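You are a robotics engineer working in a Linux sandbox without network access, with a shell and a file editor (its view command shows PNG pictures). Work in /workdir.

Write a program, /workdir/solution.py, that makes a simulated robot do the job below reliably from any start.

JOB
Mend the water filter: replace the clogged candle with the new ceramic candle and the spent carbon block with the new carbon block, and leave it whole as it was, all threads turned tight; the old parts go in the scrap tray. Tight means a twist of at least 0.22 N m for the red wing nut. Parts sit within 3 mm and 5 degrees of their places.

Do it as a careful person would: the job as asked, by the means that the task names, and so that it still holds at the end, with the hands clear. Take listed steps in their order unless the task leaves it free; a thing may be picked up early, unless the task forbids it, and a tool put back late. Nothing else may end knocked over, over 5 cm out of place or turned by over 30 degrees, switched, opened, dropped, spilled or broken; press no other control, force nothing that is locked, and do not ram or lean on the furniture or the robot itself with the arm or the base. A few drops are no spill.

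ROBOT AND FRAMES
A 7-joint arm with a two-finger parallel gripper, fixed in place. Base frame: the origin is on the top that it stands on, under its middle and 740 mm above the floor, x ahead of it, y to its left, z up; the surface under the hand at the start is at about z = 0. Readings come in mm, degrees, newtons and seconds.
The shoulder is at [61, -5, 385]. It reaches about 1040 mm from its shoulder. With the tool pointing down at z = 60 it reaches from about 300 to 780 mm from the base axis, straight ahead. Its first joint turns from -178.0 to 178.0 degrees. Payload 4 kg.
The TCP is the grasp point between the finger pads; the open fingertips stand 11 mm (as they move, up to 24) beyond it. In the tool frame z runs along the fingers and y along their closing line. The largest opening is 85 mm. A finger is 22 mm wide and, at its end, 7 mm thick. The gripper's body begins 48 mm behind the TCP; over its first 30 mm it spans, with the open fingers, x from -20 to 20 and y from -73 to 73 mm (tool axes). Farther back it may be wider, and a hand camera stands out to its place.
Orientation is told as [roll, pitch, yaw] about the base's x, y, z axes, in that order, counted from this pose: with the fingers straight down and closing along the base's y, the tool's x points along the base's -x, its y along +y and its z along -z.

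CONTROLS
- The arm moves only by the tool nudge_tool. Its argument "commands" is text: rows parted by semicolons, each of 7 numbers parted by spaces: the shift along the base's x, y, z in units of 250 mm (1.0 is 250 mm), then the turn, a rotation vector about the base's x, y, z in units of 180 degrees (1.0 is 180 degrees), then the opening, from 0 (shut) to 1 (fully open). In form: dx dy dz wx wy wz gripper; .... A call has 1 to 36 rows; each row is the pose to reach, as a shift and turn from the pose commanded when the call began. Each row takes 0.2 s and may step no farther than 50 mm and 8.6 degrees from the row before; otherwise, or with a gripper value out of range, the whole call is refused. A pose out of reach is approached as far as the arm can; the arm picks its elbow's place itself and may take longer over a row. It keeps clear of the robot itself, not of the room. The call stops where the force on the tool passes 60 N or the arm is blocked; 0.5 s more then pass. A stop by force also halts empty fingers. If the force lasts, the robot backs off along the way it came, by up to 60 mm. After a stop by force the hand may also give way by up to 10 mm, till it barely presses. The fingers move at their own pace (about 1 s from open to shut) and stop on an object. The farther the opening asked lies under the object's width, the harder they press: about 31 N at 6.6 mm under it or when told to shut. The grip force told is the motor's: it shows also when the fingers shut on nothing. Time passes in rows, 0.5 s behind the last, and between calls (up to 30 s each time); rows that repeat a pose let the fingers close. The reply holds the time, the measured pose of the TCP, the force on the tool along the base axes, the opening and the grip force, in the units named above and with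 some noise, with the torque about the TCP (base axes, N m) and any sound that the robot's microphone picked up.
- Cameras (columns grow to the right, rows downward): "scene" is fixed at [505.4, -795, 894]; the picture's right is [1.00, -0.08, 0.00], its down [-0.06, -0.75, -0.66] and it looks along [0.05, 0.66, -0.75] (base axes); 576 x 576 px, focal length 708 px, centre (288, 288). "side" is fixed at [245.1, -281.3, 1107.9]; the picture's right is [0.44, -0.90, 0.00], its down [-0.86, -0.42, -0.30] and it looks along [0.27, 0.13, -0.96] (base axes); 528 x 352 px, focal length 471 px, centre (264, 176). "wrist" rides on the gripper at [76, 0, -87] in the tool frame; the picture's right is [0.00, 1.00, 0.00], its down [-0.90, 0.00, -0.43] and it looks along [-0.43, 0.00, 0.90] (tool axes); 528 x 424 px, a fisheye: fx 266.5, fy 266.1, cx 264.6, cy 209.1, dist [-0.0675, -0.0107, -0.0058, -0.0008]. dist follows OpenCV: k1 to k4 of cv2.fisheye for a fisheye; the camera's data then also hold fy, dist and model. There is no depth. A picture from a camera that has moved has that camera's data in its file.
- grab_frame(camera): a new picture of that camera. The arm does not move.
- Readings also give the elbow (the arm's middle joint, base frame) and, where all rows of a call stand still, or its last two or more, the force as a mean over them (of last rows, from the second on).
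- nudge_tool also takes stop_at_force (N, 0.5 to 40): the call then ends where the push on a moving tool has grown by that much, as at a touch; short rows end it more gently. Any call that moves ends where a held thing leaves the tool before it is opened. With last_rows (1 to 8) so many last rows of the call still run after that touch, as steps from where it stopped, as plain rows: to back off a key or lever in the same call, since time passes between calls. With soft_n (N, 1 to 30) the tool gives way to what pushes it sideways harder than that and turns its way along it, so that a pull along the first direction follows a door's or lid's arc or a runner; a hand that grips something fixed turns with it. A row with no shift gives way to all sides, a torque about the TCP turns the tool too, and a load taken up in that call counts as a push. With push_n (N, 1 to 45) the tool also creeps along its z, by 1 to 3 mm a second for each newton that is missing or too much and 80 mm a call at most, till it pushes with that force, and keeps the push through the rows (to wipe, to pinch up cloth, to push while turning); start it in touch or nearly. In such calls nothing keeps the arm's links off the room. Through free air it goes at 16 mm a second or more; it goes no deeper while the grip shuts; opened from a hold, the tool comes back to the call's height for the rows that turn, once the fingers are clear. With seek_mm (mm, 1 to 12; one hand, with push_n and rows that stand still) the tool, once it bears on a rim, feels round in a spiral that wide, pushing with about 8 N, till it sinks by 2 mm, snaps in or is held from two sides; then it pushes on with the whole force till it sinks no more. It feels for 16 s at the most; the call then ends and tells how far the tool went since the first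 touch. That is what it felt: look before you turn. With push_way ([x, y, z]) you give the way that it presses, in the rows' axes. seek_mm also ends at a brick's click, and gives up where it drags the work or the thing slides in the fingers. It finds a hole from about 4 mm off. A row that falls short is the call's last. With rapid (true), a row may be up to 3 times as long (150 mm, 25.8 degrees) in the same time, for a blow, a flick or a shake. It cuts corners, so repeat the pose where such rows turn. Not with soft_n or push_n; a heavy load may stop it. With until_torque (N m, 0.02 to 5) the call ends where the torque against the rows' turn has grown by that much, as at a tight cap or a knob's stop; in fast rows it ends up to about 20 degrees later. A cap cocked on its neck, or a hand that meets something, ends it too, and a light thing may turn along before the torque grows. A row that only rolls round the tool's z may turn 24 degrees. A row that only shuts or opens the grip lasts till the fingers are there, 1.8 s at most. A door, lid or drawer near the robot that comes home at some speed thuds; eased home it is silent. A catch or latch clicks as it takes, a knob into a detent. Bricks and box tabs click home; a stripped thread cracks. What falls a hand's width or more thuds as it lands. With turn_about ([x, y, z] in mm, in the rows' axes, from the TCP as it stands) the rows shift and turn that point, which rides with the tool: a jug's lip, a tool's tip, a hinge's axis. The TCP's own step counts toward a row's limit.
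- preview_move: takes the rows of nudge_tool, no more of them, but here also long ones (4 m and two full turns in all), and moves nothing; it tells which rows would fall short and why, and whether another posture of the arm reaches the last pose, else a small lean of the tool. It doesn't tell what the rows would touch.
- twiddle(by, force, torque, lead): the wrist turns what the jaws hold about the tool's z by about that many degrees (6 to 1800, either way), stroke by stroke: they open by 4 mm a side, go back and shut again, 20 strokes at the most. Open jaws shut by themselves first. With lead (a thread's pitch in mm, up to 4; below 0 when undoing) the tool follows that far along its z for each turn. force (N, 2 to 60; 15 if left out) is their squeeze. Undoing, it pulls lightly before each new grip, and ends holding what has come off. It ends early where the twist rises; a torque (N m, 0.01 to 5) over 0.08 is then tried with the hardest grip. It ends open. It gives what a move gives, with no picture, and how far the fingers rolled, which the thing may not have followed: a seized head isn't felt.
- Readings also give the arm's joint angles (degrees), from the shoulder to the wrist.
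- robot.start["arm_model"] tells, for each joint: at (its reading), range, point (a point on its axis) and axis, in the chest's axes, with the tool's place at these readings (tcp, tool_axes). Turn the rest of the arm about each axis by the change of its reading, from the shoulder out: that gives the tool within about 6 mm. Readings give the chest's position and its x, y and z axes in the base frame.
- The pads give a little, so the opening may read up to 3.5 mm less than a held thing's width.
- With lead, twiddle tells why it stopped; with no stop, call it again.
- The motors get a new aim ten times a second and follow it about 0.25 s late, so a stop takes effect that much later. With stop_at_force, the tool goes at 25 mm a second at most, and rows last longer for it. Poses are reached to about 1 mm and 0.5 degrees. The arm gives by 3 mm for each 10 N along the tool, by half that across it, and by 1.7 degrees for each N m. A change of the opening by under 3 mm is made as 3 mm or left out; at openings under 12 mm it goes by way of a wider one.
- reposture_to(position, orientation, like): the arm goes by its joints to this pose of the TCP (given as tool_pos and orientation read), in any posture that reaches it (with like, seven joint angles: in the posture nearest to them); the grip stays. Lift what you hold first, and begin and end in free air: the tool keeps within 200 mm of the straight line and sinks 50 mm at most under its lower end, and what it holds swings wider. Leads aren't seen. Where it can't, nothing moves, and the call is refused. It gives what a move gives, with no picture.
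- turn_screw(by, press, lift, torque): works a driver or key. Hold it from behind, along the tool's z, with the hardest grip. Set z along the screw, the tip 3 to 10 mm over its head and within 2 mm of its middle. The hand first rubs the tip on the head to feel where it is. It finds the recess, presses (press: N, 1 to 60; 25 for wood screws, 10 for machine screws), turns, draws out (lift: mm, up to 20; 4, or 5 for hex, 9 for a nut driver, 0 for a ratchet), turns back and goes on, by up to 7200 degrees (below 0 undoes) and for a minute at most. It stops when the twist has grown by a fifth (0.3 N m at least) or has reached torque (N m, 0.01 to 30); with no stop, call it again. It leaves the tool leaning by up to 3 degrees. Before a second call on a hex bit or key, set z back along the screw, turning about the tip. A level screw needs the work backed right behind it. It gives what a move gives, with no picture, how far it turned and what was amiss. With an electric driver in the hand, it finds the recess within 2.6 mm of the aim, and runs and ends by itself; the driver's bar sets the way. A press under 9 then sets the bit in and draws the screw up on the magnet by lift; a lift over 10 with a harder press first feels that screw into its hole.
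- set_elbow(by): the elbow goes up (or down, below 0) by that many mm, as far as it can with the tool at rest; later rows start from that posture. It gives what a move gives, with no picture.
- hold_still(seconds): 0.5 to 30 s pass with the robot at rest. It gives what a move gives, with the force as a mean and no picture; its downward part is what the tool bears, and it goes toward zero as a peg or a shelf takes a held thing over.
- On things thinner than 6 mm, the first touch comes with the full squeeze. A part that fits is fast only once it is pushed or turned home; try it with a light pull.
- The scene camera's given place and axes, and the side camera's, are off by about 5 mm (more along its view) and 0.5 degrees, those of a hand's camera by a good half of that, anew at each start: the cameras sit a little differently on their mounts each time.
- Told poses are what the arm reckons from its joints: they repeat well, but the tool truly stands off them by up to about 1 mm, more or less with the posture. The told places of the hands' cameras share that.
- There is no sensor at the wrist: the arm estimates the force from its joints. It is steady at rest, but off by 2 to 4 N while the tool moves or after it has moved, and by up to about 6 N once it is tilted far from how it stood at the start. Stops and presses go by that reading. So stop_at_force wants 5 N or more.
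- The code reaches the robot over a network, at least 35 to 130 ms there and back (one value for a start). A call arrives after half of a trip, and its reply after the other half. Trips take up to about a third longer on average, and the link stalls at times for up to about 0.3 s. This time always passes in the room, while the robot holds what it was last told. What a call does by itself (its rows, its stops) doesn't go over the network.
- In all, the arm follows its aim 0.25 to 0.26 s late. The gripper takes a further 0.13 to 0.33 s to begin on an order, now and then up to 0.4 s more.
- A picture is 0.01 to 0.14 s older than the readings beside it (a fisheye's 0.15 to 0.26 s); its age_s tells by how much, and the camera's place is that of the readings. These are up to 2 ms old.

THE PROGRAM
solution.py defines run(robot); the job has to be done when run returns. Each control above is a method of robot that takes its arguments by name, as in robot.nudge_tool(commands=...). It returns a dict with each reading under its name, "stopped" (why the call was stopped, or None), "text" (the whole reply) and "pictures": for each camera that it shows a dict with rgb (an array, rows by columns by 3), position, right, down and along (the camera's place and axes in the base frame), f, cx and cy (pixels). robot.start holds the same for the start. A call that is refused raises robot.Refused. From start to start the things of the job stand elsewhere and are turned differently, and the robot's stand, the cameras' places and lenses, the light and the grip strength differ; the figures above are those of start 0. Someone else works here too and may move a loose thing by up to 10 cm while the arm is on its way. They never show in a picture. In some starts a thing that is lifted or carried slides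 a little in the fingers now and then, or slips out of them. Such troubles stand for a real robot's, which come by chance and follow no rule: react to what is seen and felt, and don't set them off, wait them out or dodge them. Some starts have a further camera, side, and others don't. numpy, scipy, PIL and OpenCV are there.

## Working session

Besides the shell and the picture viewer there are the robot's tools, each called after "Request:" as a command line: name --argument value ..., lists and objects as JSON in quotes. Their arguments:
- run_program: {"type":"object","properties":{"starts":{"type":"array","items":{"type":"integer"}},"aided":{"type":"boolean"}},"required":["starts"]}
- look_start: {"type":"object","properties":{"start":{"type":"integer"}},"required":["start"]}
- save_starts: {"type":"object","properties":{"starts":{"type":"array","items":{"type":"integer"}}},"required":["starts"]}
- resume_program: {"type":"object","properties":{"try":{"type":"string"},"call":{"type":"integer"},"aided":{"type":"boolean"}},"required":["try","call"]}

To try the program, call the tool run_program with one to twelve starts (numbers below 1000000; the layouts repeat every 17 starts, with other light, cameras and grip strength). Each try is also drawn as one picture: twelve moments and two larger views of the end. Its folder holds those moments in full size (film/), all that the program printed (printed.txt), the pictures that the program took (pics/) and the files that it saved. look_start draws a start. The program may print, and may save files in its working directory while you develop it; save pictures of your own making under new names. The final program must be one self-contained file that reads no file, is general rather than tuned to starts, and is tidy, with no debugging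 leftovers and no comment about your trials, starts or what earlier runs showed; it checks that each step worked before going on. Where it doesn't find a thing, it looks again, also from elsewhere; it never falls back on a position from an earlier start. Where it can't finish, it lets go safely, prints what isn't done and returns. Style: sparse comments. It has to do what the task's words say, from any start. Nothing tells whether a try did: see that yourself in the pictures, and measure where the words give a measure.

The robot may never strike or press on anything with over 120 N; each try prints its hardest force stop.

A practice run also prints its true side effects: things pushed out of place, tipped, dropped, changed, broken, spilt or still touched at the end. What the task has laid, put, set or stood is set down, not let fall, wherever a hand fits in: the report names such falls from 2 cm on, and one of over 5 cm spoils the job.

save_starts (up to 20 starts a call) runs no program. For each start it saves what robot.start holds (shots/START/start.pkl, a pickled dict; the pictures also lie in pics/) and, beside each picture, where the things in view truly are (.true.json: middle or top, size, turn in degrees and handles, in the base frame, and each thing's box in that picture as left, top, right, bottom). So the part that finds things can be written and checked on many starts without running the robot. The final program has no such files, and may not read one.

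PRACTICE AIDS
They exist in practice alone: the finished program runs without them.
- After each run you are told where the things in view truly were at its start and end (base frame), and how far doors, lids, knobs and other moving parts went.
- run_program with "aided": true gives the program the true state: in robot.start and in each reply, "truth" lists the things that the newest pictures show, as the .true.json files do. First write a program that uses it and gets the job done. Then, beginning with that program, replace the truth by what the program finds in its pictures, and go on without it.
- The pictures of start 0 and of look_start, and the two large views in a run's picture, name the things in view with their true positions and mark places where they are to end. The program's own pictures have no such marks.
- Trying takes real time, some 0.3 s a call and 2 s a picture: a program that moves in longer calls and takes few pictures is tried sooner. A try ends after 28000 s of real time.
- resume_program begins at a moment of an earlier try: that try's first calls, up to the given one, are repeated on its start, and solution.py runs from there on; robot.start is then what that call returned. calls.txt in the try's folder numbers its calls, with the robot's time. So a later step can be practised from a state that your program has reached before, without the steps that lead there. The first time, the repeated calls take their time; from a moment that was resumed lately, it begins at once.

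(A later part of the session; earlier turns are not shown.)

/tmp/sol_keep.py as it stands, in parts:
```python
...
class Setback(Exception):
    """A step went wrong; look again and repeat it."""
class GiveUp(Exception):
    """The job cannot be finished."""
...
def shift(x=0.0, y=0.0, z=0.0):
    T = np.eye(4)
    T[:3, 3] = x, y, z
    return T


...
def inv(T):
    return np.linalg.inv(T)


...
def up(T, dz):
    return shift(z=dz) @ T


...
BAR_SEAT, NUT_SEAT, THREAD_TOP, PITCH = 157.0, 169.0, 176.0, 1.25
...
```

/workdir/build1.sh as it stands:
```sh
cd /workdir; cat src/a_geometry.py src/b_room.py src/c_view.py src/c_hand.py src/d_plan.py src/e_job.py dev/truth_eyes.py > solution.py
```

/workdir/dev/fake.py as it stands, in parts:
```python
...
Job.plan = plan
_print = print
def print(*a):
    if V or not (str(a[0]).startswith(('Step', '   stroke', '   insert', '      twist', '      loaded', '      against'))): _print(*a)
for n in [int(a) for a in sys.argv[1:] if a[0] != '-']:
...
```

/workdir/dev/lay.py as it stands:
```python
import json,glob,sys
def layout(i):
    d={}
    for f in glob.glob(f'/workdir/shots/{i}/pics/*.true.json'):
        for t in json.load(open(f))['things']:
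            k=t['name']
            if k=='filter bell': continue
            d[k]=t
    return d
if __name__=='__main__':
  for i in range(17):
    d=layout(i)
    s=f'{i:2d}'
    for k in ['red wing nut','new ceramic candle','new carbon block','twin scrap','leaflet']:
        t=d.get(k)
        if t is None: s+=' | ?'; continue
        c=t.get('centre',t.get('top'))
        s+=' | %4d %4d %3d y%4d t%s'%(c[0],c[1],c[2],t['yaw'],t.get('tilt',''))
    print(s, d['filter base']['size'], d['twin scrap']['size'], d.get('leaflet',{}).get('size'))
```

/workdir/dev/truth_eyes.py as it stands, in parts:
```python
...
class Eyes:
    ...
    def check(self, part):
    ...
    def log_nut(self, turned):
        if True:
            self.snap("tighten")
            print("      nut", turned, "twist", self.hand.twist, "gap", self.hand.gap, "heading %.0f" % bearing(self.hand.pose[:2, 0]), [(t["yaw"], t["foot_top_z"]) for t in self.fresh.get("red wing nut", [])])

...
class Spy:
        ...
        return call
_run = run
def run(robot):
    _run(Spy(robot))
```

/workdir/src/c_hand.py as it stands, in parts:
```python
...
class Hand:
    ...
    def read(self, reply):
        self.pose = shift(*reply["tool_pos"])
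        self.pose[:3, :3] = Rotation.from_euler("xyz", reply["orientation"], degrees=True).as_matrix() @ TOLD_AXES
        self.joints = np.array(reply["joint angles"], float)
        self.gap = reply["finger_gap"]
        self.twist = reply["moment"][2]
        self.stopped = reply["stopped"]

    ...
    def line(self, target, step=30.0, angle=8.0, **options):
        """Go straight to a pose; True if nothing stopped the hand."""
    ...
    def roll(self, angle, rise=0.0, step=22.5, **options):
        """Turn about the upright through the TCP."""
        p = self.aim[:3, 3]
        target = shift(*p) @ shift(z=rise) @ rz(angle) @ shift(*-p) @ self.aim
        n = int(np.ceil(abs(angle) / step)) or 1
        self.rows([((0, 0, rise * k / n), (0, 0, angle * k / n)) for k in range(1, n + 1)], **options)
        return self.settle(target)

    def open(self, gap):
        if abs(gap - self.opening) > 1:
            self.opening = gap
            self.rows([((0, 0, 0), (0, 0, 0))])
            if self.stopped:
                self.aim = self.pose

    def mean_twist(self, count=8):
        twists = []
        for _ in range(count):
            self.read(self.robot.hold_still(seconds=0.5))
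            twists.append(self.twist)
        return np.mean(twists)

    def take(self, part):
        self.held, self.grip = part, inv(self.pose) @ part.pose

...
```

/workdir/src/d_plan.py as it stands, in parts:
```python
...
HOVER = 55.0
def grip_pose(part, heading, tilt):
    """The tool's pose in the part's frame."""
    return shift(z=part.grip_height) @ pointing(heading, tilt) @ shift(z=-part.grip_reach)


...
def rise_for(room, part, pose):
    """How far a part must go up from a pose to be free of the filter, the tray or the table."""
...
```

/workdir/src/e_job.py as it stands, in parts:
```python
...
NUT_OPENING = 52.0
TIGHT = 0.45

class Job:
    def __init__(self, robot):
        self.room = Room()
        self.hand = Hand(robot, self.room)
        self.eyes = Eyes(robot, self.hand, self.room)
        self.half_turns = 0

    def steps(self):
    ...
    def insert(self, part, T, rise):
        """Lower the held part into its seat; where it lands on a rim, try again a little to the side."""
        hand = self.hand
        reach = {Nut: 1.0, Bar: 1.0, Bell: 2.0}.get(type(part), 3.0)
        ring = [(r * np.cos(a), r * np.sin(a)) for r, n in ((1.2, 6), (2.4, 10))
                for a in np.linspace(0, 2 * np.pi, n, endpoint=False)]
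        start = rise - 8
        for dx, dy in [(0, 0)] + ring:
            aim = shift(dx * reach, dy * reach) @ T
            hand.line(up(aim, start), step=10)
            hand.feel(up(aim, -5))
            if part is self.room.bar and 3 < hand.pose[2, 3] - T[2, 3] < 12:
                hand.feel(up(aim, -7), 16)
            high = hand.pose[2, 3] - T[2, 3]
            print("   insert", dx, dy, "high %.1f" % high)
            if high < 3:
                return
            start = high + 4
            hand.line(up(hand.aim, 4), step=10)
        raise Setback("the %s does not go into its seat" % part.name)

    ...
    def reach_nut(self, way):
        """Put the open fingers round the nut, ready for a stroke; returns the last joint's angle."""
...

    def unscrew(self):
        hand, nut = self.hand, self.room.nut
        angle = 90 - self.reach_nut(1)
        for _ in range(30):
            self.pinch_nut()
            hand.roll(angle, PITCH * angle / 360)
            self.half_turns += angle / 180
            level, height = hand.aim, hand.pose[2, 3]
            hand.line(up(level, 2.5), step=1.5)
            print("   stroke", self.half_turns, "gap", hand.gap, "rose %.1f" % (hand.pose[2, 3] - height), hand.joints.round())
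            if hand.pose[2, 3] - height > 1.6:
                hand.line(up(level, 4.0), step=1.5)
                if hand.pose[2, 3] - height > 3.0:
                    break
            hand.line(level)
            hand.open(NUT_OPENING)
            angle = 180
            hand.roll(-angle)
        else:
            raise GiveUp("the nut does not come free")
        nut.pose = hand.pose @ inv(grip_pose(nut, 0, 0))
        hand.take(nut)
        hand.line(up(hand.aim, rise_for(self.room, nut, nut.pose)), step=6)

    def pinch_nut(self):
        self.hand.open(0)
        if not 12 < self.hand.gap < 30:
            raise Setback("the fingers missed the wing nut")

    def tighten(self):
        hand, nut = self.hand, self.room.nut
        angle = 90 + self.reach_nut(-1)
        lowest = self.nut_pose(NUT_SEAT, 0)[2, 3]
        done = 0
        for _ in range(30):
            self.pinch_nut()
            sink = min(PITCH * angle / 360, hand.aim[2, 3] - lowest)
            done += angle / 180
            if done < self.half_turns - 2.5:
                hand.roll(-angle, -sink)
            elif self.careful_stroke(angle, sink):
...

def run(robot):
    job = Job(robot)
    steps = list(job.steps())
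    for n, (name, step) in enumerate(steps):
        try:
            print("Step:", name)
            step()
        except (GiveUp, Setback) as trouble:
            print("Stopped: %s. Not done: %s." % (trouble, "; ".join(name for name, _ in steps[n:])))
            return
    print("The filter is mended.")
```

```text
   ALSO MOVED carbon block's bell [{'name': 'filter bell', 'centre': [546.0, -88.0, 98.0], 'size': [60.0, 58.0, 135.0], 'yaw': -38.0, 'tilt': 0, 'foot_top_z': [30.0, 165.0]}, {'name': 'filter bell', 'centre': [635.0, -157.0, 98.0], 'size': [60.0, 58.0, 135.0], 'yaw': -38.0, 'tilt': 0, 'foot_top_z': [30.0, 165.0]}]
   ALSO MOVED clogged candle [{'name': 'clogged candle', 'centre': [546.0, -88.0, 85.0], 'size': [42.0, 40.0, 110.0], 'yaw': -38.0, 'tilt': 0, 'foot_top_z': [30.0, 140.0]}]
   ALSO MOVED spent carbon block [{'name': 'spent carbon block', 'centre': [635.0, -157.0, 84.0], 'size': [42.0, 40.0, 107.0], 'yaw': -37.0, 'tilt': 0, 'foot_top_z': [30.0, 137.0]}]
Stopped: it went wrong too often. Not done: take off the wing nut; take off the clamp bar; take off the candle's bell; take off the carbon block's bell; scrap the clogged candle; fit the new candle; scrap the spent carbon block; fit the new carbon block; put back the candle's bell; put back the carbon block's bell; put back the clamp bar; put back the wing nut; tighten the wing nut.

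start 27: the program ran to its end; ended at 852 s after 539 calls; force stops 0; side effects: none; picture: runs/019_start27/film.png
truly, at the start (base frame, mm): filter base middle [684.0, -229.0, 94.0], turned 101.0 degrees; new ceramic candle middle [782.0, -567.0, 55.0], turned -72.0 degrees; filter bell middle [702.0, -292.0, 98.0], turned 101.0 degrees; new carbon block middle [892.0, -419.0, 54.0], turned -97.0 degrees; filter bell middle [681.0, -180.0, 98.0], turned 101.0 degrees; clamp bar middle [692.0, -236.0, 163.0], turned 101.0 degrees; red wing nut middle [692.0, -236.0, 178.0], turned 101.0 degrees; clogged candle middle [702.0, -292.0, 85.0], turned 101.0 degrees; spent carbon block middle [681.0, -180.0, 84.0], turned 101.0 degrees; twin scrap top [375.0, 21.0, 4.0], turned 135.0 degrees; leaflet middle [501.0, -593.0, 133.0], turned 134.0 degrees
truly, at the end (base frame, mm): filter base middle [684.0, -229.0, 94.0], turned 101.0 degrees; new ceramic candle middle [702.0, -292.0, 85.0], turned -169.0 degrees; filter bell middle [703.0, -292.0, 98.0], turned 101.0 degrees; new carbon block middle [681.0, -180.0, 84.0], turned -19.0 degrees; filter bell middle [681.0, -180.0, 97.0], turned 104.0 degrees; clamp bar middle [691.0, -236.0, 163.0], turned 101.0 degrees; red wing nut middle [692.0, -236.0, 178.0], turned 38.0 degrees; clogged candle middle [406.0, -12.0, 59.0], turned 104.0 degrees; spent carbon block middle [343.0, 53.0, 58.0], turned 150.0 degrees; twin scrap top [375.0, 21.0, 4.0], turned 135.0 degrees; leaflet middle [501.0, -593.0, 133.0], turned 134.0 degrees
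 twist -0.15 gap 52.5 heading -111 [(72.0, [171.0, 189.0])]
   stroke 9.17375211505226 gap 16.5 twist -0.03 [ 692.1 -237.   196.3] [ -6.  66.  50.  44. -45.  83. -72.]
      nut 0 twist -0.13 gap 52.5 heading -110 [(-106.0, [171.0, 189.0])]
   stroke 10.17375211505226 gap 16.5 twist -0.01 [ 692.4 -236.2  195.9] [ -7.  65.  44.  44. -40.  81. -74.]
      nut 0 twist -0.05 gap 52.1 heading -110 [(76.0, [170.0, 188.0])]
      twist 0.01 gap 16.5
      twist -0.04 gap 16.5
      twist 0.12 gap 16.5
      twist 0.07 gap 16.5
      twist 0.10 gap 16.5
      twist 0.17 gap 16.5
      twist 0.26 gap 16.5
      twist 0.12 gap 16.5
      twist 0.12 gap 16.5
      twist 0.20 gap 16.5
      twist 0.11 gap 16.5
      twist 0.01 gap 16.5
      twist 0.12 gap 16.5
      twist 0.05 gap 16.5
      twist 0.15 gap 15.8
      twist 0.09 gap 15.8
      twist 0.18 gap 15.5
      twist 0.23 gap 15.2
   stroke 11.17375211505226 gap 15.2 twist 0.09 [ 692.5 -235.8  195.9] [-26.  63. -18.  43.  16.  76. -97.]
      nut 0 twist -0.07 gap 52.5 heading -111 [(-90.0, [170.0, 188.0])]
      twist 0.18 gap 15.2
      twist 0.00 gap 15.2
      twist 0.27 gap 15.2
      twist 0.01 gap 15.2
      twist 0.16 gap 15.2
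      twist 0.02 gap 15.2
      twist 0.08 gap 15.2
      twist 0.18 gap 15.2
      twist 0.06 gap 15.2
      twist 0.18 gap 15.2
      twist 0.14 gap 15.2
      twist 0.15 gap 15.2
      twist 0.11 gap 15.2
      twist 0.19 gap 15.2
      twist 0.19 gap 15.2
      twist 0.17 gap 15.2
      twist -0.05 gap 15.2
      twist 0.18 gap 15.2
   stroke 12.17375211505226 gap 15.2 twist -0.02 [ 692.  -237.3  195.6] [-28.  64. -25.  42.  23.  77. -99.]
      nut 0 twist -0.15 gap 52.1 heading -111 [(94.0, [169.0, 187.0])]
      twist 0.15 gap 15.2
      twist 0.40 gap 15.5
      nut 0 twist 0.03 gap 15.5 heading 50 [(76.0, [169.0, 187.0])]
      loaded 0.11
      twist 0.43 gap 15.5
      nut 0 twist -0.05 gap 15.5 heading 40 [(67.0, [169.0, 187.0])]
      loaded 0.11
      twist 0.58 gap 15.5
      nut 0 twist 0.22 gap 15.5 heading 30 [(57.0, [169.0, 187.0])]
      loaded 0.35
      twist 0.79 gap 15.8
      nut 0 twist 0.21 gap 15.5 heading 20 [(48.0, [169.0, 187.0])]
      loaded 0.38
      twist 0.93 gap 15.8
      nut 0 twist 0.25 gap 15.5 heading 10 [(38.0, [169.0, 187.0])]
      loaded 0.46
      against open 0.37
   check wing nut moved 7.0 [692.0, -236.0, 178.0] 38.0 0 t=850 real 1203
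   check wing nut moved 0.0 [692.0, -236.0, 178.0] 38.0 0 t=852 real 1205
The filter is mended.

start 28: the program ran to its end; ended at 750 s after 533 calls; force stops 0; side effects: none; picture: runs/019_start28/film.png
truly, at the start (base frame, mm): filter base middle [495.0, -221.0, 94.0], turned -59.0 degrees; new ceramic candle middle [413.0, 46.0, 55.0], turned 103.0 degrees; filter bell middle [456.0, -167.0, 98.0], turned -59.0 degrees; new carbon block middle [509.0, 41.0, 54.0], turned 30.0 degrees; filter bell middle [514.0, -265.0, 98.0], turned -59.0 degrees; clamp bar middle [485.0, -216.0, 163.0], turned -59.0 degrees; red wing nut middle [485.0, -216.0, 178.0], turned -59.0 degrees; clogged candle middle [456.0, -167.0, 85.0], turned -59.0 degrees; spent carbon block middle [514.0, -265.0, 84.0], turned -59.0 degrees; twin scrap top [721.0, -410.0, 4.0], turned -45.0 degrees
truly, at the end (base frame, mm): filter base middle [495.0, -220.0, 94.0], turned -59.0 degrees; new ceramic candle middle [456.0, -167.0, 85.0], turned 61.0 degrees; filter bell middle [456.0, -166.0, 98.0], turned -59.0 degrees; new carbon block middle [515.0, -265.0, 84.0], turned 106.0 degrees; filter bell middle [514.0, -265.0, 97.0], turned -60.0 degrees; clamp bar middle [485.0, -215.0, 163.0], turned -59.0 degrees; red wing nut middle [485.0, -216.0, 178.0], turned -148.0 degrees; clogged candle middle [680.0, -368.0, 59.0], turned -60.0 degrees; spent carbon block middle [734.0, -421.0, 58.0], turned 59.0 degrees; twin scrap top [721.0, -410.0, 4.0], turned -45.0 degrees; scrap tray middle [721.0, -410.0, 18.0], turned -45.0 degrees
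    twist 0.03 gap 16.5
      twist 0.16 gap 16.5
      twist 0.20 gap 16.5
      twist 0.10 gap 16.5
      twist 0.06 gap 16.5
      twist -0.09 gap 16.5
      twist 0.22 gap 16.5
   stroke 10.321860677999581 gap 16.5 twist 0.21 [ 484.3 -217.4  195.9] [ -37.   38.  -15.   97.   13.   47. -101.]
      nut 0 twist 0.05 gap 52.5 heading -117 [(-119.0, [170.0, 188.0])]
      twist -0.10 gap 16.5
      twist -0.10 gap 16.5
      twist -0.09 gap 16.5
      twist -0.07 gap 16.5
      twist 0.05 gap 16.5
      twist -0.10 gap 16.5
      twist -0.10 gap 16.5
      twist 0.02 gap 16.5
      twist -0.01 gap 16.5
      twist -0.28 gap 16.5
      twist -0.14 gap 16.5
      twist 0.01 gap 16.5
      twist -0.01 gap 16.5
      twist -0.07 gap 16.5
      twist 0.04 gap 16.5
      twist 0.14 gap 16.5
      twist -0.01 gap 16.5
      twist -0.17 gap 16.5
   stroke 11.321860677999581 gap 16.5 twist -0.08 [ 484.3 -217.7  196.3] [ -50.   43.  -38.   96.   32.   52. -117.]
      nut 0 twist -0.05 gap 52.1 heading -117 [(61.0, [169.0, 187.0])]
      twist -0.20 gap 16.5
      twist -0.06 gap 16.5
      twist -0.13 gap 16.5
      twist -0.02 gap 16.5
      twist -0.08 gap 16.5
      twist -0.19 gap 16.5
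      twist -0.05 gap 16.5
      twist -0.17 gap 16.5
      twist -0.03 gap 16.5
      twist -0.05 gap 16.5
      twist -0.12 gap 16.5
      twist -0.07 gap 16.5
      twist -0.02 gap 16.5
      twist -0.21 gap 15.8
      twist 0.12 gap 15.2
      twist -0.12 gap 15.2
      twist 0.26 gap 15.2
      twist 0.28 gap 15.2
   stroke 12.321860677999581 gap 15.2 twist 0.4 [ 485.1 -215.9  196.2] [ -52.   43.  -40.   97.   34.   52. -118.]
      nut 0 twist -0.08 gap 52.5 heading -117 [(-91.0, [169.0, 187.0])]
      twist 0.24 gap 15.5
      twist 0.50 gap 15.5
      nut 0 twist 0.6 gap 15.2 heading 44 [(-109.0, [169.0, 187.0])]
      loaded 0.26
      twist 0.63 gap 15.8
      nut 0 twist 0.34 gap 15.5 heading 34 [(-119.0, [169.0, 187.0])]
      loaded 0.15
      twist 0.79 gap 15.8
      nut 0 twist 0.49 gap 15.5 heading 24 [(-129.0, [169.0, 187.0])]
      loaded 0.40
      twist 0.88 gap 16.5
      nut 0 twist 0.34 gap 15.5 heading 14 [(-138.0, [169.0, 187.0])]
      loaded 0.29
      twist 0.93 gap 17.2
      nut 0 twist 0.55 gap 15.5 heading 4 [(-147.0, [169.0, 187.0])]
      loaded 0.48
      against open 1.03
   check wing nut moved 7.0 [485.0, -216.0, 178.0] -148.0 0 t=748 real 1122
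   check wing nut moved 0.0 [485.0, -216.0, 178.0] -148.0 0 t=750 real 1123
The filter is mended.

start 29: the program ran to its end; ended at 808 s after 557 calls; force stops 0; side effects: none; picture: runs/019_start29/film.png
truly, at the start (base frame, mm): filter base middle [447.0, -164.0, 94.0], turned -41.0 degrees; new ceramic candle middle [248.0, 8.0, 55.0], turned 77.0 degrees; filter bell middle [393.0, -126.0, 98.0], turned -41.0 degrees; new carbon block middle [210.0, 106.0, 54.0], turned -139.0 degrees; filter bell middle [480.0, -201.0, 98.0], turned -41.0 degrees; clamp bar middle [436.0, -163.0, 163.0], turned -41.0 degrees; red wing nut middle [436.0, -163.0, 178.0], turned -41.0 degrees; clogged candle middle [393.0, -126.0, 85.0], turned -41.0 degrees; spent carbon block middle [480.0, -201.0, 84.0], turned -41.0 degrees; twin scrap top [651.0, -410.0, 4.0], turned -45.0 degrees
truly, at the end (base frame, mm): filter base middle [447.0, -164.0, 94.0], turned -41.0 degrees; new ceramic candle middle [393.0, -126.0, 85.0], turned 169.0 degrees; filter bell middle [393.0, -126.0, 98.0], turned -41.0 degrees; new carbon block middle [479.0, -200.0, 84.0], turned -131.0 degrees; filter bell middle [479.0, -201.0, 97.0], turned -41.0 degrees; clamp bar middle [437.0, -164.0, 163.0], turned -41.0 degrees; red wing nut middle [436.0, -163.0, 178.0], turned -105.0 degrees; clogged candle middle [620.0, -378.0, 59.0], turned -59.0 degrees; spent carbon block middle [684.0, -444.0, 58.0], turned 60.0 degrees; twin scrap top [651.0, -410.0, 4.0], turned -45.0 degrees; leaflet middle [482.0, 196.0, 133.0], turned -44.0 degrees; scrap tray middle [651.0, -410.0, 18.0], turned -45.0 degrees
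16.5
      twist 0.22 gap 16.5
      twist 0.10 gap 16.5
      twist 0.29 gap 16.5
      twist 0.20 gap 16.5
      twist 0.19 gap 16.5
      twist 0.16 gap 16.5
      twist 0.31 gap 16.5
      nut 0 twist 0.29 gap 16.5 heading -103 [(-101.0, [170.0, 188.0])]
      loaded 0.30
      twist 0.13 gap 16.5
   stroke 10.401885194680563 gap 16.5 twist 0.11 [ 436.3 -163.3  195.9] [ -44.   34.  -30.  110.   24.   42. -113.]
      nut 0 twist 0.1 gap 52.0 heading -113 [(-111.0, [170.0, 188.0])]
      twist 0.03 gap 16.5
      twist 0.06 gap 16.5
      twist 0.10 gap 16.5
      twist -0.06 gap 16.5
      twist -0.07 gap 16.5
      twist 0.02 gap 16.5
      twist 0.07 gap 16.5
      twist -0.01 gap 16.5
      twist 0.12 gap 16.5
      twist 0.14 gap 16.5
      twist 0.09 gap 16.5
      twist 0.18 gap 16.5
      twist 0.07 gap 16.5
      twist 0.07 gap 16.5
      twist -0.03 gap 16.5
      twist 0.09 gap 16.5
      twist -0.09 gap 16.5
      twist 0.09 gap 16.5
   stroke 11.401885194680563 gap 16.5 twist 0.2 [ 436.1 -163.3  195.7] [ -51.   37.  -41.  110.   34.   46. -121.]
      nut 0 twist 0.21 gap 52.0 heading -113 [(71.0, [169.0, 187.0])]
      twist 0.06 gap 16.0
      twist -0.17 gap 16.0
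      twist 0.02 gap 16.0
      twist 0.02 gap 16.0
      twist -0.02 gap 16.0
      twist 0.02 gap 16.0
      twist -0.08 gap 16.0
      twist 0.07 gap 16.0
      twist -0.04 gap 16.0
      twist 0.04 gap 16.0
      twist -0.23 gap 16.0
      twist 0.07 gap 15.5
      twist -0.09 gap 14.8
      twist 0.09 gap 14.8
      twist 0.20 gap 15.2
      twist 0.38 gap 15.2
      nut 0 twist 0.35 gap 15.2 heading -93 [(-68.0, [169.0, 187.0])]
      loaded 0.13
      twist 0.64 gap 15.2
      nut 0 twist 0.38 gap 15.2 heading -103 [(-77.0, [169.0, 187.0])]
      loaded 0.30
      twist 0.59 gap 15.2
      nut 0 twist 0.32 gap 15.2 heading -113 [(-87.0, [169.0, 187.0])]
      loaded 0.19
   stroke 12.401885194680563 gap 15.2 twist 0.32 [ 435.9 -163.4  196.9] [ -56.   40.  -48.  110.   40.   49. -127.]
      nut 0 twist 0.25 gap 52.0 heading -113 [(-87.0, [169.0, 187.0])]
      twist 0.61 gap 15.5
      nut 0 twist 0.64 gap 15.2 heading 57 [(-96.0, [169.0, 187.0])]
      loaded 0.18
      twist 0.99 gap 16.0
      nut 0 twist 0.83 gap 15.2 heading 47 [(-105.0, [169.0, 187.0])]
      loaded 0.46
      against open 0.47
   check wing nut moved 7.0 [436.0, -163.0, 178.0] -105.0 0 t=807 real 1251
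   check wing nut moved 0.0 [436.0, -163.0, 178.0] -105.0 0 t=808 real 1253
The filter is mended.

start 30: the program ran to its end; ended at 401 s after 267 calls; force stops 0; side effects: none; picture: runs/019_start30/film.png
truly, at the start (base frame, mm): filter base middle [432.0, -96.0, 94.0], turned -22.0 degrees; new ceramic candle middle [154.0, 56.0, 55.0], turned 129.0 degrees; filter bell middle [369.0, -77.0, 98.0], turned -22.0 degrees; new carbon block middle [306.0, 103.0, 54.0], turned -123.0 degrees; filter bell middle [475.0, -120.0, 98.0], turned -22.0 degrees; clamp bar middle [422.0, -98.0, 163.0], turned -22.0 degrees; red wing nut middle [422.0, -98.0, 178.0], turned -22.0 degrees; clogged candle middle [369.0, -77.0, 85.0], turned -22.0 degrees; spent carbon block middle [475.0, -120.0, 84.0], turned -22.0 degrees; twin scrap top [615.0, -375.0, 4.0], turned -45.0 degrees
truly, at the end (base frame, mm): filter base middle [432.0, -96.0, 94.0], turned -22.0 degrees; new ceramic candle middle [369.0, -77.0, 85.0], turned 143.0 degrees; filter bell middle [440.0, -259.0, 68.0], turned -45.0 degrees; new carbon block middle [306.0, 103.0, 54.0], turned -123.0 degrees; filter bell middle [700.0, -159.0, 68.0], turned -45.0 degrees; clamp bar middle [380.0, -380.0, 6.0], turned -60.0 degrees; red wing nut middle [681.0, 0.0, 9.0], turned 1.0 degrees; clogged candle middle [584.0, -344.0, 59.0], turned -59.0 degrees; spent carbon block middle [646.0, -407.0, 58.0], turned 45.0 degrees; twin scrap top [615.0, -375.0, 4.0], turned -45.0 degrees
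pected 0 gap 59.7
   check carbon block's bell moved 0.3 [700.0, -159.0, 68.0] -45.0 0 t=290 real 392
Step: scrap the clogged candle
   check clogged candle moved 0.4 [369.0, -77.0, 85.0] -22.0 0 t=298 real 398
   check clogged candle moved 0.0 [369.0, -77.0, 85.0] -22.0 0 t=301 real 400
   held clogged candle off [-0.1  0.4  0.6] tilt 0 expected 0 gap 40.6
   held clogged candle off [-0.4 -0.8  0. ] tilt 0 expected 0 gap 40.6
   check clogged candle moved 0.3 [584.0, -344.0, 59.0] -59.0 0 t=316 real 420
Step: fit the new candle
   check new candle moved 0.0 [320.0, -259.0, 55.0] 90.0 0 t=321 real 424
   check new candle moved 0.0 [320.0, -259.0, 55.0] 90.0 0 t=324 real 427
   held new candle off [ 0.4 -0.6  0.3] tilt 0 expected 0 gap 41.0
   held new candle off [ 0.7 -0.1 -0. ] tilt 0 expected 0 gap 41.0
   insert 0 0 high -0.0
   check new candle moved 0.2 [369.0, -77.0, 85.0] 143.0 0 t=336 real 443
Step: scrap the spent carbon block
   check spent carbon block moved 0.7 [475.0, -120.0, 84.0] -22.0 0 t=342 real 449
   check spent carbon block moved 0.0 [475.0, -120.0, 84.0] -22.0 0 t=345 real 452
   held spent carbon block off [-0.  -1.5  0. ] tilt 0 expected 0 gap 41.0
   held spent carbon block off [ 0.4 -0.9 -0.1] tilt 0 expected 0 gap 41.0
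   check spent carbon block moved 1.8 [646.0, -407.0, 58.0] 45.0 0 t=362 real 472
Step: fit the new carbon block
Setback: no free way for the arm.
   check new carbon block moved 0.0 [306.0, 103.0, 54.0] -123.0 0 t=366 real 477
Setback: no free way for the arm.
   check new carbon block moved 0.0 [306.0, 103.0, 54.0] -123.0 0 t=371 real 483
Setback: no free way for the arm.
   check new carbon block moved 0.0 [306.0, 103.0, 54.0] -123.0 0 t=376 real 487
Setback: no free way for the arm.
   check new carbon block moved 0.0 [306.0, 103.0, 54.0] -123.0 0 t=381 real 493
Setback: no free way for the arm.
   check new carbon block moved 0.0 [306.0, 103.0, 54.0] -123.0 0 t=386 real 498
Setback: no free way for the arm.
   check new carbon block moved 0.0 [306.0, 103.0, 54.0] -123.0 0 t=391 real 503
Setback: no free way for the arm.
   check new carbon block moved 0.0 [306.0, 103.0, 54.0] -123.0 0 t=396 real 509
Setback: no free way for the arm.
   check new carbon block moved 0.0 [306.0, 103.0, 54.0] -123.0 0 t=401 real 514
Stopped: it went wrong too often. Not done: fit the new carbon block; put back the candle's bell; put back the carbon block's bell; put back the clamp bar; put back the wing nut; tighten the wing nut.

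start 32: the program ran to its end; ended at 766 s after 531 calls; force stops 0; side effects: none; picture: runs/019_start32/film.png
truly, at the start (base frame, mm): filter base middle [136.0, -313.0, 94.0], turned -91.0 degrees; new ceramic candle middle [252.0, -144.0, 55.0], turned -149.0 degrees; filter bell middle [131.0, -247.0, 98.0], turned -91.0 degrees; new carbon block middle [319.0, -489.0, 54.0], turned 159.0 degrees; filter bell middle [129.0, -361.0, 98.0], turned -91.0 degrees; clamp bar middle [130.0, -304.0, 163.0], turned -91.0 degrees; red wing nut middle [130.0, -304.0, 178.0], turned -91.0 degrees; clogged candle middle [131.0, -247.0, 85.0], turned -91.0 degrees; spent carbon block middle [129.0, -361.0, 84.0], turned -91.0 degrees; twin scrap top [220.0, -650.0, 4.0], turned -90.0 degrees
truly, at the end (base frame, mm): filter base middle [136.0, -313.0, 94.0], turned -91.0 degrees; new ceramic candle middle [131.0, -247.0, 85.0], turned -166.0 degrees; filter bell middle [131.0, -247.0, 98.0], turned -91.0 degrees; new carbon block middle [129.0, -361.0, 84.0], turned 179.0 degrees; filter bell middle [129.0, -362.0, 97.0], turned -91.0 degrees; clamp bar middle [130.0, -304.0, 163.0], turned -91.0 degrees; red wing nut middle [130.0, -304.0, 178.0], turned -168.0 degrees; clogged candle middle [220.0, -605.0, 59.0], turned -104.0 degrees; spent carbon block middle [220.0, -696.0, 58.0], turned 0.0 degrees; twin scrap top [220.0, -650.0, 4.0], turned -90.0 degrees; scrap tray middle [220.0, -650.0, 18.0], turned -90.0 degrees
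0.07 gap 16.4
      twist 0.07 gap 16.4
      twist 0.00 gap 16.4
      twist 0.11 gap 16.4
      twist 0.00 gap 16.4
      twist 0.01 gap 16.4
      twist 0.11 gap 16.4
   stroke 10.421282327006079 gap 16.4 twist 0.16 [ 130.1 -303.6  196.1] [ -96.   23.  -24.  128.   17.   32. -108.]
      nut 0 twist 0.14 gap 52.0 heading -167 [(-173.0, [170.0, 188.0])]
      twist -0.02 gap 16.4
      twist -0.07 gap 16.4
      twist 0.02 gap 16.4
      twist 0.02 gap 16.4
      twist -0.01 gap 16.4
      twist -0.04 gap 16.4
      twist 0.05 gap 16.4
      twist 0.05 gap 16.4
      twist -0.04 gap 16.4
      twist -0.06 gap 16.4
      twist -0.07 gap 16.4
      twist -0.17 gap 16.4
      twist -0.07 gap 16.4
      twist -0.01 gap 16.4
      twist 0.01 gap 16.4
      twist -0.07 gap 16.4
      twist -0.04 gap 16.4
      twist -0.02 gap 16.4
   stroke 11.421282327006079 gap 16.4 twist 0.07 [ 130.  -303.7  195.8] [-115.   31.  -50.  127.   39.   39. -131.]
      nut 0 twist 0.1 gap 52.0 heading -167 [(7.0, [169.0, 187.0])]
      twist -0.07 gap 15.9
      twist -0.05 gap 15.9
      twist 0.03 gap 15.9
      twist -0.12 gap 15.9
      twist -0.15 gap 15.9
      twist -0.07 gap 15.9
      twist -0.19 gap 15.9
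      twist -0.17 gap 15.9
      twist -0.08 gap 15.9
      twist 0.06 gap 15.9
      twist -0.02 gap 15.9
      twist -0.28 gap 15.6
      twist -0.14 gap 14.8
      twist 0.06 gap 14.8
      twist 0.14 gap 15.2
      twist 0.31 gap 15.2
      nut 0 twist 0.24 gap 15.2 heading -147 [(-121.0, [169.0, 187.0])]
      loaded 0.06
      twist 0.34 gap 15.2
      nut 0 twist 0.11 gap 15.2 heading -157 [(-131.0, [169.0, 187.0])]
      loaded 0.13
      twist 0.59 gap 15.6
      nut 0 twist 0.41 gap 15.2 heading -167 [(-140.0, [169.0, 187.0])]
      loaded 0.39
   stroke 12.421282327006079 gap 15.2 twist 0.41 [ 129.7 -303.5  197.4] [-126.   47.  -76.  127.   58.   57. -152.]
      nut 0 twist 0.16 gap 52.4 heading -167 [(-140.0, [169.0, 187.0])]
      twist 0.79 gap 15.9
      nut 0 twist 0.42 gap 15.2 heading 4 [(-149.0, [169.0, 187.0])]
      loaded 0.30
      twist 0.85 gap 16.4
      nut 0 twist 0.34 gap 15.2 heading -6 [(-159.0, [169.0, 187.0])]
      loaded 0.33
      twist 0.86 gap 16.4
      nut 0 twist 0.52 gap 15.6 heading -16 [(-168.0, [169.0, 187.0])]
      loaded 0.55
      against open 0.58
   check wing nut moved 7.0 [130.0, -304.0, 178.0] -168.0 0 t=764 real 1178
   check wing nut moved 0.0 [130.0, -304.0, 178.0] -168.0 0 t=765 real 1180
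The filter is mended.

start 33: the program ran to its end; ended at 788 s after 545 calls; force stops 0; side effects: none; picture: runs/019_start33/film.png
truly, at the start (base frame, mm): filter base middle [359.0, 366.0, 94.0], turned 105.0 degrees; new ceramic candle middle [135.0, 294.0, 55.0], turned 173.0 degrees; filter bell middle [382.0, 304.0, 98.0], turned 105.0 degrees; new carbon block middle [249.0, 132.0, 54.0], turned -55.0 degrees; filter bell middle [352.0, 414.0, 98.0], turned 105.0 degrees; clamp bar middle [367.0, 359.0, 163.0], turned 105.0 degrees; red wing nut middle [367.0, 359.0, 178.0], turned 105.0 degrees; clogged candle middle [382.0, 304.0, 85.0], turned 105.0 degrees; spent carbon block middle [352.0, 414.0, 84.0], turned 105.0 degrees; twin scrap top [516.0, 615.0, 4.0], turned 45.0 degrees
truly, at the end (base frame, mm): filter base middle [358.0, 366.0, 94.0], turned 105.0 degrees; new ceramic candle middle [381.0, 304.0, 85.0], turned 164.0 degrees; filter bell middle [381.0, 305.0, 98.0], turned 101.0 degrees; new carbon block middle [351.0, 414.0, 84.0], turned 60.0 degrees; filter bell middle [352.0, 414.0, 97.0], turned 108.0 degrees; clamp bar middle [366.0, 359.0, 163.0], turned 105.0 degrees; red wing nut middle [367.0, 359.0, 178.0], turned 28.0 degrees; clogged candle middle [474.0, 573.0, 59.0], turned 90.0 degrees; spent carbon block middle [548.0, 648.0, 58.0], turned -164.0 degrees; twin scrap top [516.0, 615.0, 4.0], turned 45.0 degrees; scrap tray middle [516.0, 615.0, 18.0], turned 45.0 degrees
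p 16.3
   stroke 9.786308405928438 gap 16.3 twist -0.03 [367.7 358.5 196.8] [  27.   42.  -36.   97.   31.   51. -116.]
      nut 0 twist -0.2 gap 52.4 heading -40 [(139.0, [170.0, 188.0])]
      twist 0.07 gap 16.3
      twist 0.01 gap 16.3
      twist 0.05 gap 16.3
      twist 0.11 gap 16.3
      twist 0.03 gap 16.3
      twist 0.05 gap 16.3
      twist -0.03 gap 16.3
      twist -0.06 gap 16.3
      twist -0.18 gap 16.3
      twist 0.03 gap 16.3
      twist -0.09 gap 16.3
      twist -0.00 gap 16.3
      twist 0.14 gap 16.3
      twist 0.08 gap 16.3
      twist -0.07 gap 16.3
      twist 0.08 gap 16.3
      twist 0.05 gap 16.3
      twist -0.01 gap 16.3
   stroke 10.786308405928438 gap 16.3 twist -0.09 [368.1 358.2 196.2] [  25.   43.  -39.   97.   33.   52. -118.]
      nut 0 twist -0.19 gap 52.4 heading -40 [(-41.0, [170.0, 188.0])]
      twist 0.20 gap 16.3
      twist 0.07 gap 16.3
      twist 0.05 gap 16.3
      twist -0.01 gap 16.3
      twist 0.23 gap 16.3
      twist 0.02 gap 16.3
      twist 0.12 gap 16.3
      twist -0.01 gap 16.3
      twist -0.11 gap 16.3
      twist -0.05 gap 16.3
      twist -0.12 gap 16.3
      twist 0.14 gap 16.3
      twist -0.05 gap 16.3
      twist -0.17 gap 16.3
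      twist 0.07 gap 16.3
      twist 0.21 gap 16.3
      twist -0.10 gap 16.3
      twist 0.10 gap 16.3
   stroke 11.786308405928438 gap 16.3 twist -0.02 [368.4 358.  197. ] [  24.   43.  -41.   97.   35.   53. -120.]
      nut 0 twist 0.02 gap 52.0 heading -40 [(140.0, [169.0, 187.0])]
      twist 0.02 gap 16.3
      twist -0.16 gap 16.3
      twist -0.18 gap 16.3
      twist 0.10 gap 16.3
      twist 0.10 gap 16.3
      twist -0.15 gap 16.1
      twist -0.04 gap 15.1
      twist 0.07 gap 15.1
      twist 0.33 gap 15.1
      nut 0 twist -0.01 gap 15.1 heading 50 [(75.0, [169.0, 187.0])]
      loaded 0.09
      twist 0.21 gap 15.1
      twist 0.41 gap 15.1
      nut 0 twist 0.11 gap 15.1 heading 30 [(56.0, [169.0, 187.0])]
      loaded 0.10
      twist 0.77 gap 15.6
      nut 0 twist 0.26 gap 15.1 heading 20 [(47.0, [169.0, 187.0])]
      loaded 0.36
      twist 0.80 gap 15.6
      nut 0 twist 0.15 gap 15.1 heading 10 [(38.0, [169.0, 187.0])]
      loaded 0.40
      twist 1.00 gap 16.1
      nut 0 twist 0.39 gap 15.1 heading 0 [(28.0, [169.0, 187.0])]
      loaded 0.49
      against open 0.58
   check wing nut moved 7.0 [367.0, 359.0, 178.0] 28.0 0 t=786 real 1161
   check wing nut moved 0.0 [367.0, 359.0, 178.0] 28.0 0 t=788 real 1162
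The filter is mended.
```

```bash
cd /workdir; for s in 22 25 26; do echo == $s; grep -E "rose|Setback" runs/019_start$s/printed.txt | sed -n '10,20p' | cut -c1-75; done; for r in runs/019_*; do echo == $r $(grep -c "leant" $r/calls.log); grep -E "Setback|REFUSED|HOLDER|BASE|insert|held" $r/printed.txt | grep -v -E "insert 0 0 high -?0\.|no free way" | awk '{ if ($1=="held") { s=$0; gsub(/.*off \[/,"",s); gsub(/\].*/,"",s); n=split(s,a," "); if (a[1]^2+a[2]^2+a[3]^2 > 4) print } else print }' | cut -c1-100 | head -8; grep "check.*moved" $r/printed.txt | grep -v "moved 7.0" | awk '{for(i=1;i<=NF;i++) if ($i=="moved" && $(i+1)>3) print}' | cut -c1-100 | head -4; done
```

```text
== 22
   stroke 9.546121364735647 gap 16.4 rose 0.0 [-43.  63. -68.  79.  58.  75
   stroke 10.546121364735647 gap 16.4 rose 0.0 [-43.  63. -68.  79.  58.  7
   stroke 11.546121364735647 gap 16.8 rose 0.1 [-43.  63. -68.  79.  58.  7
   stroke 12.546121364735647 gap 16.4 rose 1.1 [-43.  62. -68.  80.  58.  7
   stroke 13.546121364735647 gap 16.0 rose 1.1 [-43.  62. -68.  79.  58.  7
   stroke 14.546121364735647 gap 15.2 rose 0.8 [-43.  62. -68.  79.  58.  7
   stroke 15.546121364735647 gap 15.2 rose 0.9 [-43.  62. -68.  79.  58.  7
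   stroke 16.546121364735647 gap 15.2 rose 0.7 [-43.  62. -68.  79.  57.  7
   stroke 17.546121364735647 gap 15.2 rose 0.9 [-43.  62. -68.  79.  57.  7
   stroke 18.546121364735647 gap 14.8 rose 1.7 [-43.  62. -68.  79.  57.  7
== 25
   stroke 9.629261565418542 gap 16.5 rose 0.0 [-77.  62. -79. 102.  64.  74
   stroke 10.629261565418542 gap 16.5 rose 0.1 [-77.  62. -79. 103.  64.  7
   stroke 11.629261565418542 gap 16.5 rose 0.0 [-77.  62. -79. 102.  64.  7
   stroke 12.629261565418542 gap 15.9 rose 0.8 [-77.  61. -79. 102.  63.  7
   stroke 13.629261565418542 gap 15.7 rose 1.4 [-77.  61. -79. 102.  63.  7
   stroke 14.629261565418542 gap 15.1 rose 1.4 [-77.  61. -79. 102.  63.  7
   stroke 15.629261565418542 gap 14.9 rose 1.4 [-77.  61. -79. 102.  63.  7
   stroke 16.629261565418542 gap 14.9 rose 0.5 [-77.  61. -79. 102.  63.  7
   stroke 17.629261565418542 gap 14.9 rose 1.4 [-77.  61. -79. 102.  63.  7
   stroke 18.629261565418542 gap 14.9 rose 2.3 [-77.  61. -79. 102.  62.  7
== 26
   stroke 9.657045825043827 gap 16.3 rose 0.0 [-41.  56. -55.  80.  46.  67
   stroke 10.657045825043827 gap 16.0 rose 0.1 [-41.  56. -55.  80.  47.  6
   stroke 11.657045825043827 gap 16.0 rose 0.0 [-41.  56. -55.  80.  47.  6
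   stroke 12.657045825043827 gap 16.0 rose 1.2 [-41.  56. -56.  80.  47.  6
   stroke 13.657045825043827 gap 15.3 rose 1.4 [-41.  56. -56.  80.  48.  6
   stroke 14.657045825043827 gap 15.3 rose 0.9 [-42.  56. -56.  80.  48.  6
   stroke 15.657045825043827 gap 15.0 rose 1.2 [-41.  56. -56.  80.  48.  6
   stroke 16.657045825043827 gap 15.0 rose 1.0 [-42.  56. -57.  80.  48.  6
   stroke 17.657045825043827 gap 15.0 rose 1.7 [-42.  56. -57.  80.  48.  6
   stroke 18.657045825043827 gap 15.0 rose 1.9 [-42.  56. -57.  80.  48.  7
   stroke 19.657045825043827 gap 4.1 rose 0.0 [-42.  56. -57.  80.  48.  70
== runs/019_start20 0
   held wing nut off [-0.4  0.6  1.9] tilt 0 expected 0 gap 14.9
Setback: the clamp bar slipped out.
   check clamp bar moved 51.2 [400.0, -20.0, 6.0] -14.0 0 t=469 real 591
== runs/019_start21 0
== runs/019_start22 0
   held wing nut off [-1.  -0.3  3.1] tilt 0 expected 0 gap 14.8
   held spent carbon block off [-2.4  1.6  0.4] tilt 0 expected 0 gap 41.0
== runs/019_start23 0
== runs/019_start25 0
   held wing nut off [ 0.6 -0.4  3.2] tilt 0 expected 0 gap 14.9
   held clogged candle off [0.4 0.3 5. ] tilt 0 expected 0 gap 40.0
   held new candle off [-0.3 -0.4  6. ] tilt 0 expected 0 gap 40.0
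   held wing nut off [-0.4  0.5  2.2] tilt 1 expected 0 gap 15.9
   check wing nut moved 7.6 [420.0, -262.0, 178.0] 54.0 0 t=757 real 1104
== runs/019_start26 0
Setback: the fingers missed the wing nut.
Setback: the wing nut slipped out.
Setback: the wing nut slipped out.
Setback: the wing nut slipped out.
Setback: the wing nut slipped out.
Setback: the wing nut slipped out.
Setback: the wing nut slipped out.
Setback: the wing nut slipped out.
   check wing nut moved 12.2 [593.0, -120.0, 185.0] 76.0 0 t=292 real 444
   check wing nut moved 26.1 [592.0, -120.0, 185.0] 77.0 0 t=315 real 466
   check wing nut moved 25.4 [592.0, -121.0, 185.0] 72.0 0 t=330 real 483
   check wing nut moved 26.5 [592.0, -121.0, 185.0] 71.0 0 t=346 real 500
== runs/019_start27 0
   REFUSED reposture_to {'position': [609.5108441099701, -431.2998975947992, 169.0], 'orientation': 
   held new carbon block off [ 2.4 -0.8  1.9] tilt 0 expected 0 gap 39.6
== runs/019_start28 0
   insert 0 0 high 9.6
   insert 1.2 0.0 high 10.2
   insert 0.6000000000000001 1.0392304845413263 high 10.1
   insert -0.5999999999999998 1.0392304845413265 high 10.0
   insert -1.2 1.4695761589768238e-16 high 0.1
== runs/019_start29 0
   insert 0 0 high 7.9
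   insert 1.2 0.0 high 7.9
   insert 0.6000000000000001 1.0392304845413263 high 7.8
   insert -0.5999999999999998 1.0392304845413265 high 7.8
   insert -1.2 1.4695761589768238e-16 high 7.7
   insert -0.6000000000000005 -1.039230484541326 high 7.6
   insert 0.5999999999999992 -1.0392304845413267 high -0.6
== runs/019_start30 0
== runs/019_start32 0
== runs/019_start33 0
   REFUSED reposture_to {'position': [64.4862384625365, 479.97903460928086, 400.0], 'orientation': [
   insert 0 0 high 9.7
   insert 1.2 0.0 high 9.6
   insert 0.6000000000000001 1.0392304845413263 high 10.3
   insert -0.5999999999999998 1.0392304845413265 high 9.8
   insert -1.2 1.4695761589768238e-16 high 0.1
```

```bash
cd /workdir; python3 - <<'EOF'
p='src/e_job.py'; s=open(p).read()
old=s[s.index("    def unscrew(self):"):s.index("def run(robot):")]
new='''    def unscrew(self):
        """Turn the nut under a light pull, half a turn at a time, till it follows the pull."""
        hand, nut = self.hand, self.room.nut
        angle = 90 - self.reach_nut(1)
        start = nut.pose[2, 3]
        for _ in range(24):
            self.pinch_nut()
            rise = min(PITCH * angle / 360, max(THREAD_TOP - start, 0))
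            level, height = up(hand.aim, rise), hand.pose[2, 3] + rise
            hand.roll(angle, rise + NUT_PULL)
            start += rise
            print("   stroke", start, "gap", hand.gap, "rose %.1f" % (hand.pose[2, 3] - height), hand.joints.round())
            if hand.pose[2, 3] - height > 0.5 * NUT_PULL:
                hand.roll(-15, NUT_PULL, step=5)
                hand.roll(15, step=5)
                print("   then rose %.1f" % (hand.pose[2, 3] - height))
                if hand.pose[2, 3] - height > 1.3 * NUT_PULL:
                    break
            hand.line(up(hand.aim, level[2, 3] - hand.aim[2, 3]))
            hand.open(NUT_OPENING)
            angle = 180
            hand.roll(-angle)
        else:
            raise GiveUp("the nut does not come free")
        nut.pose = hand.pose @ inv(grip_pose(nut, 0, 0))
        hand.take(nut)
        hand.roll(-90, rise_for(self.room, nut, nut.pose), step=10)

    def pinch_nut(self):
        self.hand.open(0)
        if not 12 < self.hand.gap < 24:
            raise Setback("the fingers missed the wing nut")

    def tighten(self):
        """Run the nut down in half turns, and the last of its thread in small steps."""
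        hand, nut = self.hand, self.room.nut
        angle = 90 + self.reach_nut(-1)
        for _ in range(24):
            left = self.thread_left
            self.thread_left = max(left - PITCH * angle / 360, 0)
            if self.thread_left > 0.6 * PITCH:
                self.pinch_nut()
                hand.roll(-angle, self.thread_left - left)
            elif self.careful_stroke(angle, left - self.thread_left):
                break
            print("   stroke", self.thread_left, "gap", hand.gap, "twist", hand.twist, hand.pose[:3, 3], hand.joints.round())
            hand.open(NUT_OPENING)
            self.eyes.log_nut(0)
            angle = 180
            hand.roll(angle)
        else:
            raise GiveUp("the nut does not get tight")
        hand.line(up(hand.aim, HOVER), step=15)
        self.eyes.check(nut)

    def careful_stroke(self, angle, sink):
        """Turn in small steps; True, with the fingers open, once the nut has resisted enough."""
        hand = self.hand
        rest = hand.mean_twist()
        self.pinch_nut()
        count = int(np.ceil(angle / 10))
        for _ in range(count):
            hand.roll(-angle / count, -sink / count, step=5)
            print("      twist %.2f gap %.1f" % (hand.twist - rest, hand.gap))
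            if hand.twist - rest > TIGHT:
                loaded = hand.mean_twist()
                self.eyes.log_nut(0)
                print("      loaded %.2f" % (loaded - rest))
                if loaded - rest > TIGHT:
                    hand.open(NUT_OPENING)
                    rest = hand.mean_twist()
                    print("      against open %.2f" % (loaded - rest))
                    if loaded - rest > TIGHT:
                        return True
                    self.pinch_nut()
        return False


'''
s=s.replace(old,new)
s=s.replace("TIGHT = 0.45","NUT_PULL = 2.2\nTIGHT = 0.38")
s=s.replace("self.half_turns = 0","self.thread_left = THREAD_TOP - NUT_SEAT")
old=s[s.index("        ring = [(r * np.cos(a)"):s.index("            hand.line(up(aim, start), step=10)")]
new='''        ring = [(r * np.cos(a), r * np.sin(a)) for r, n in ((1.2, 6), (2.4, 10))
                for a in np.linspace(0, 2 * np.pi, n, endpoint=False)]
        start = rise - 8
        for dx, dy in [(0, 0)] + ring:
            aim = shift(dx * reach, dy * reach) @ T
'''
s=s.replace(old,new)
open(p,'w').write(s)
p='dev/truth_eyes.py'; s=open(p).read()
s=s.replace('''_run = run
def run(robot):
    _run(Spy(robot))''','''_run = run
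_print = print
def print(*a):
    with open("debug.txt", "a") as f: _print(*a, file=f)
    if not str(a[0]).startswith(("   ", "Step", "wall")): _print(*a)
def run(robot):
    _run(Spy(robot))''')
open(p,'w').write(s)
p='dev/fake.py'; s=open(p).read()
s=s.replace("_print = print\n","").replace("'   stroke', ","'   stroke', '   then', ")
open(p,'w').write(s)
EOF
sh build1.sh; python3 dev/fake.py 30 2>&1 | cut -c1-150 | tail -22; tail -5 runs/019_start30/calls.log | cut -c1-140
```

```text
   new carbon block     -> filter grip at [306. 103.  86.] lean  10 j7  -12 | goal [ 475. -119.   30.] lean 0 | clear 17 / 17
Setback: no free way for the arm.
   ALSO MOVED wing nut [{'name': 'red wing nut', 'centre': [422.0, -98.0, 178.0], 'size': [41.0, 17.0, 18.0], 'yaw': -22.0, 'tilt': 0, 'foot_top_z': [
   ALSO MOVED clamp bar [{'name': 'clamp bar', 'centre': [422.0, -98.0, 163.0], 'size': [152.0, 26.0, 12.0], 'yaw': -22.0, 'tilt': 0, 'foot_top_z': [1
Traceback (most recent call last):
  File "<string>", line 724, in bring
  File "<string>", line 786, in pick
  File "<string>", line 541, in travel
Setback: no free way for the arm

During handling of the above exception, another exception occurred:

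Traceback (most recent call last):
  File "/workdir/dev/fake.py", line 63, in <module>
    Job.__init__ = init; _print('== layout', n); _run(r); Job.__init__ = _init
                                                 ~~~~^^^
  File "<string>", line 967, in run
  File "<string>", line 699, in <lambda>
  File "<string>", line 728, in bring
  File "<string>", line 738, in recover
  File "<string>", line 1114, in find
ValueError: min() iterable argument is empty
257 hold_ 390.6 [576.2,-358.2,475.5] [-0.3,-10.1,-90.1] [2.2,0.4,0.0] [-0.15,0.31,-0.04] 64.4 0.0 j=[-31, 46, -2, 24, 11, 104, 123] 
260 nudge 393.0 [538.6,-332.4,531.0] [-0.2,-10.2,-90.1] [2.1,-0.7,-0.4] [-0.24,0.23,-0.14] 64.4 0.1 j=[-31, 39, -2, 27, 11, 108, 123] 
261 hold_ 395.5 [538.9,-332.3,530.5] [-0.3,-10.1,-90.1] [1.7,-0.9,-0.2] [-0.11,0.24,-0.17] 64.4 0.2 j=[-31, 39, -2, 27, 11, 108, 123] 
264 nudge 398.2 [473.7,-286.6,585.0] [-0.2,-10.2,-90.1] [2.1,-1.1,1.4] [0.14,0.32,-0.13] 64.4 0.1 j=[-30, 27, -3, 39, 11, 109, 122] 
265 hold_ 400.8 [473.8,-286.9,585.2] [-0.3,-10.1,-90.1] [2.1,-0.8,1.6] [0.04,0.19,-0.03] 64.4 0.0 j=[-30, 27, -3, 39, 11, 109, 122] 
```

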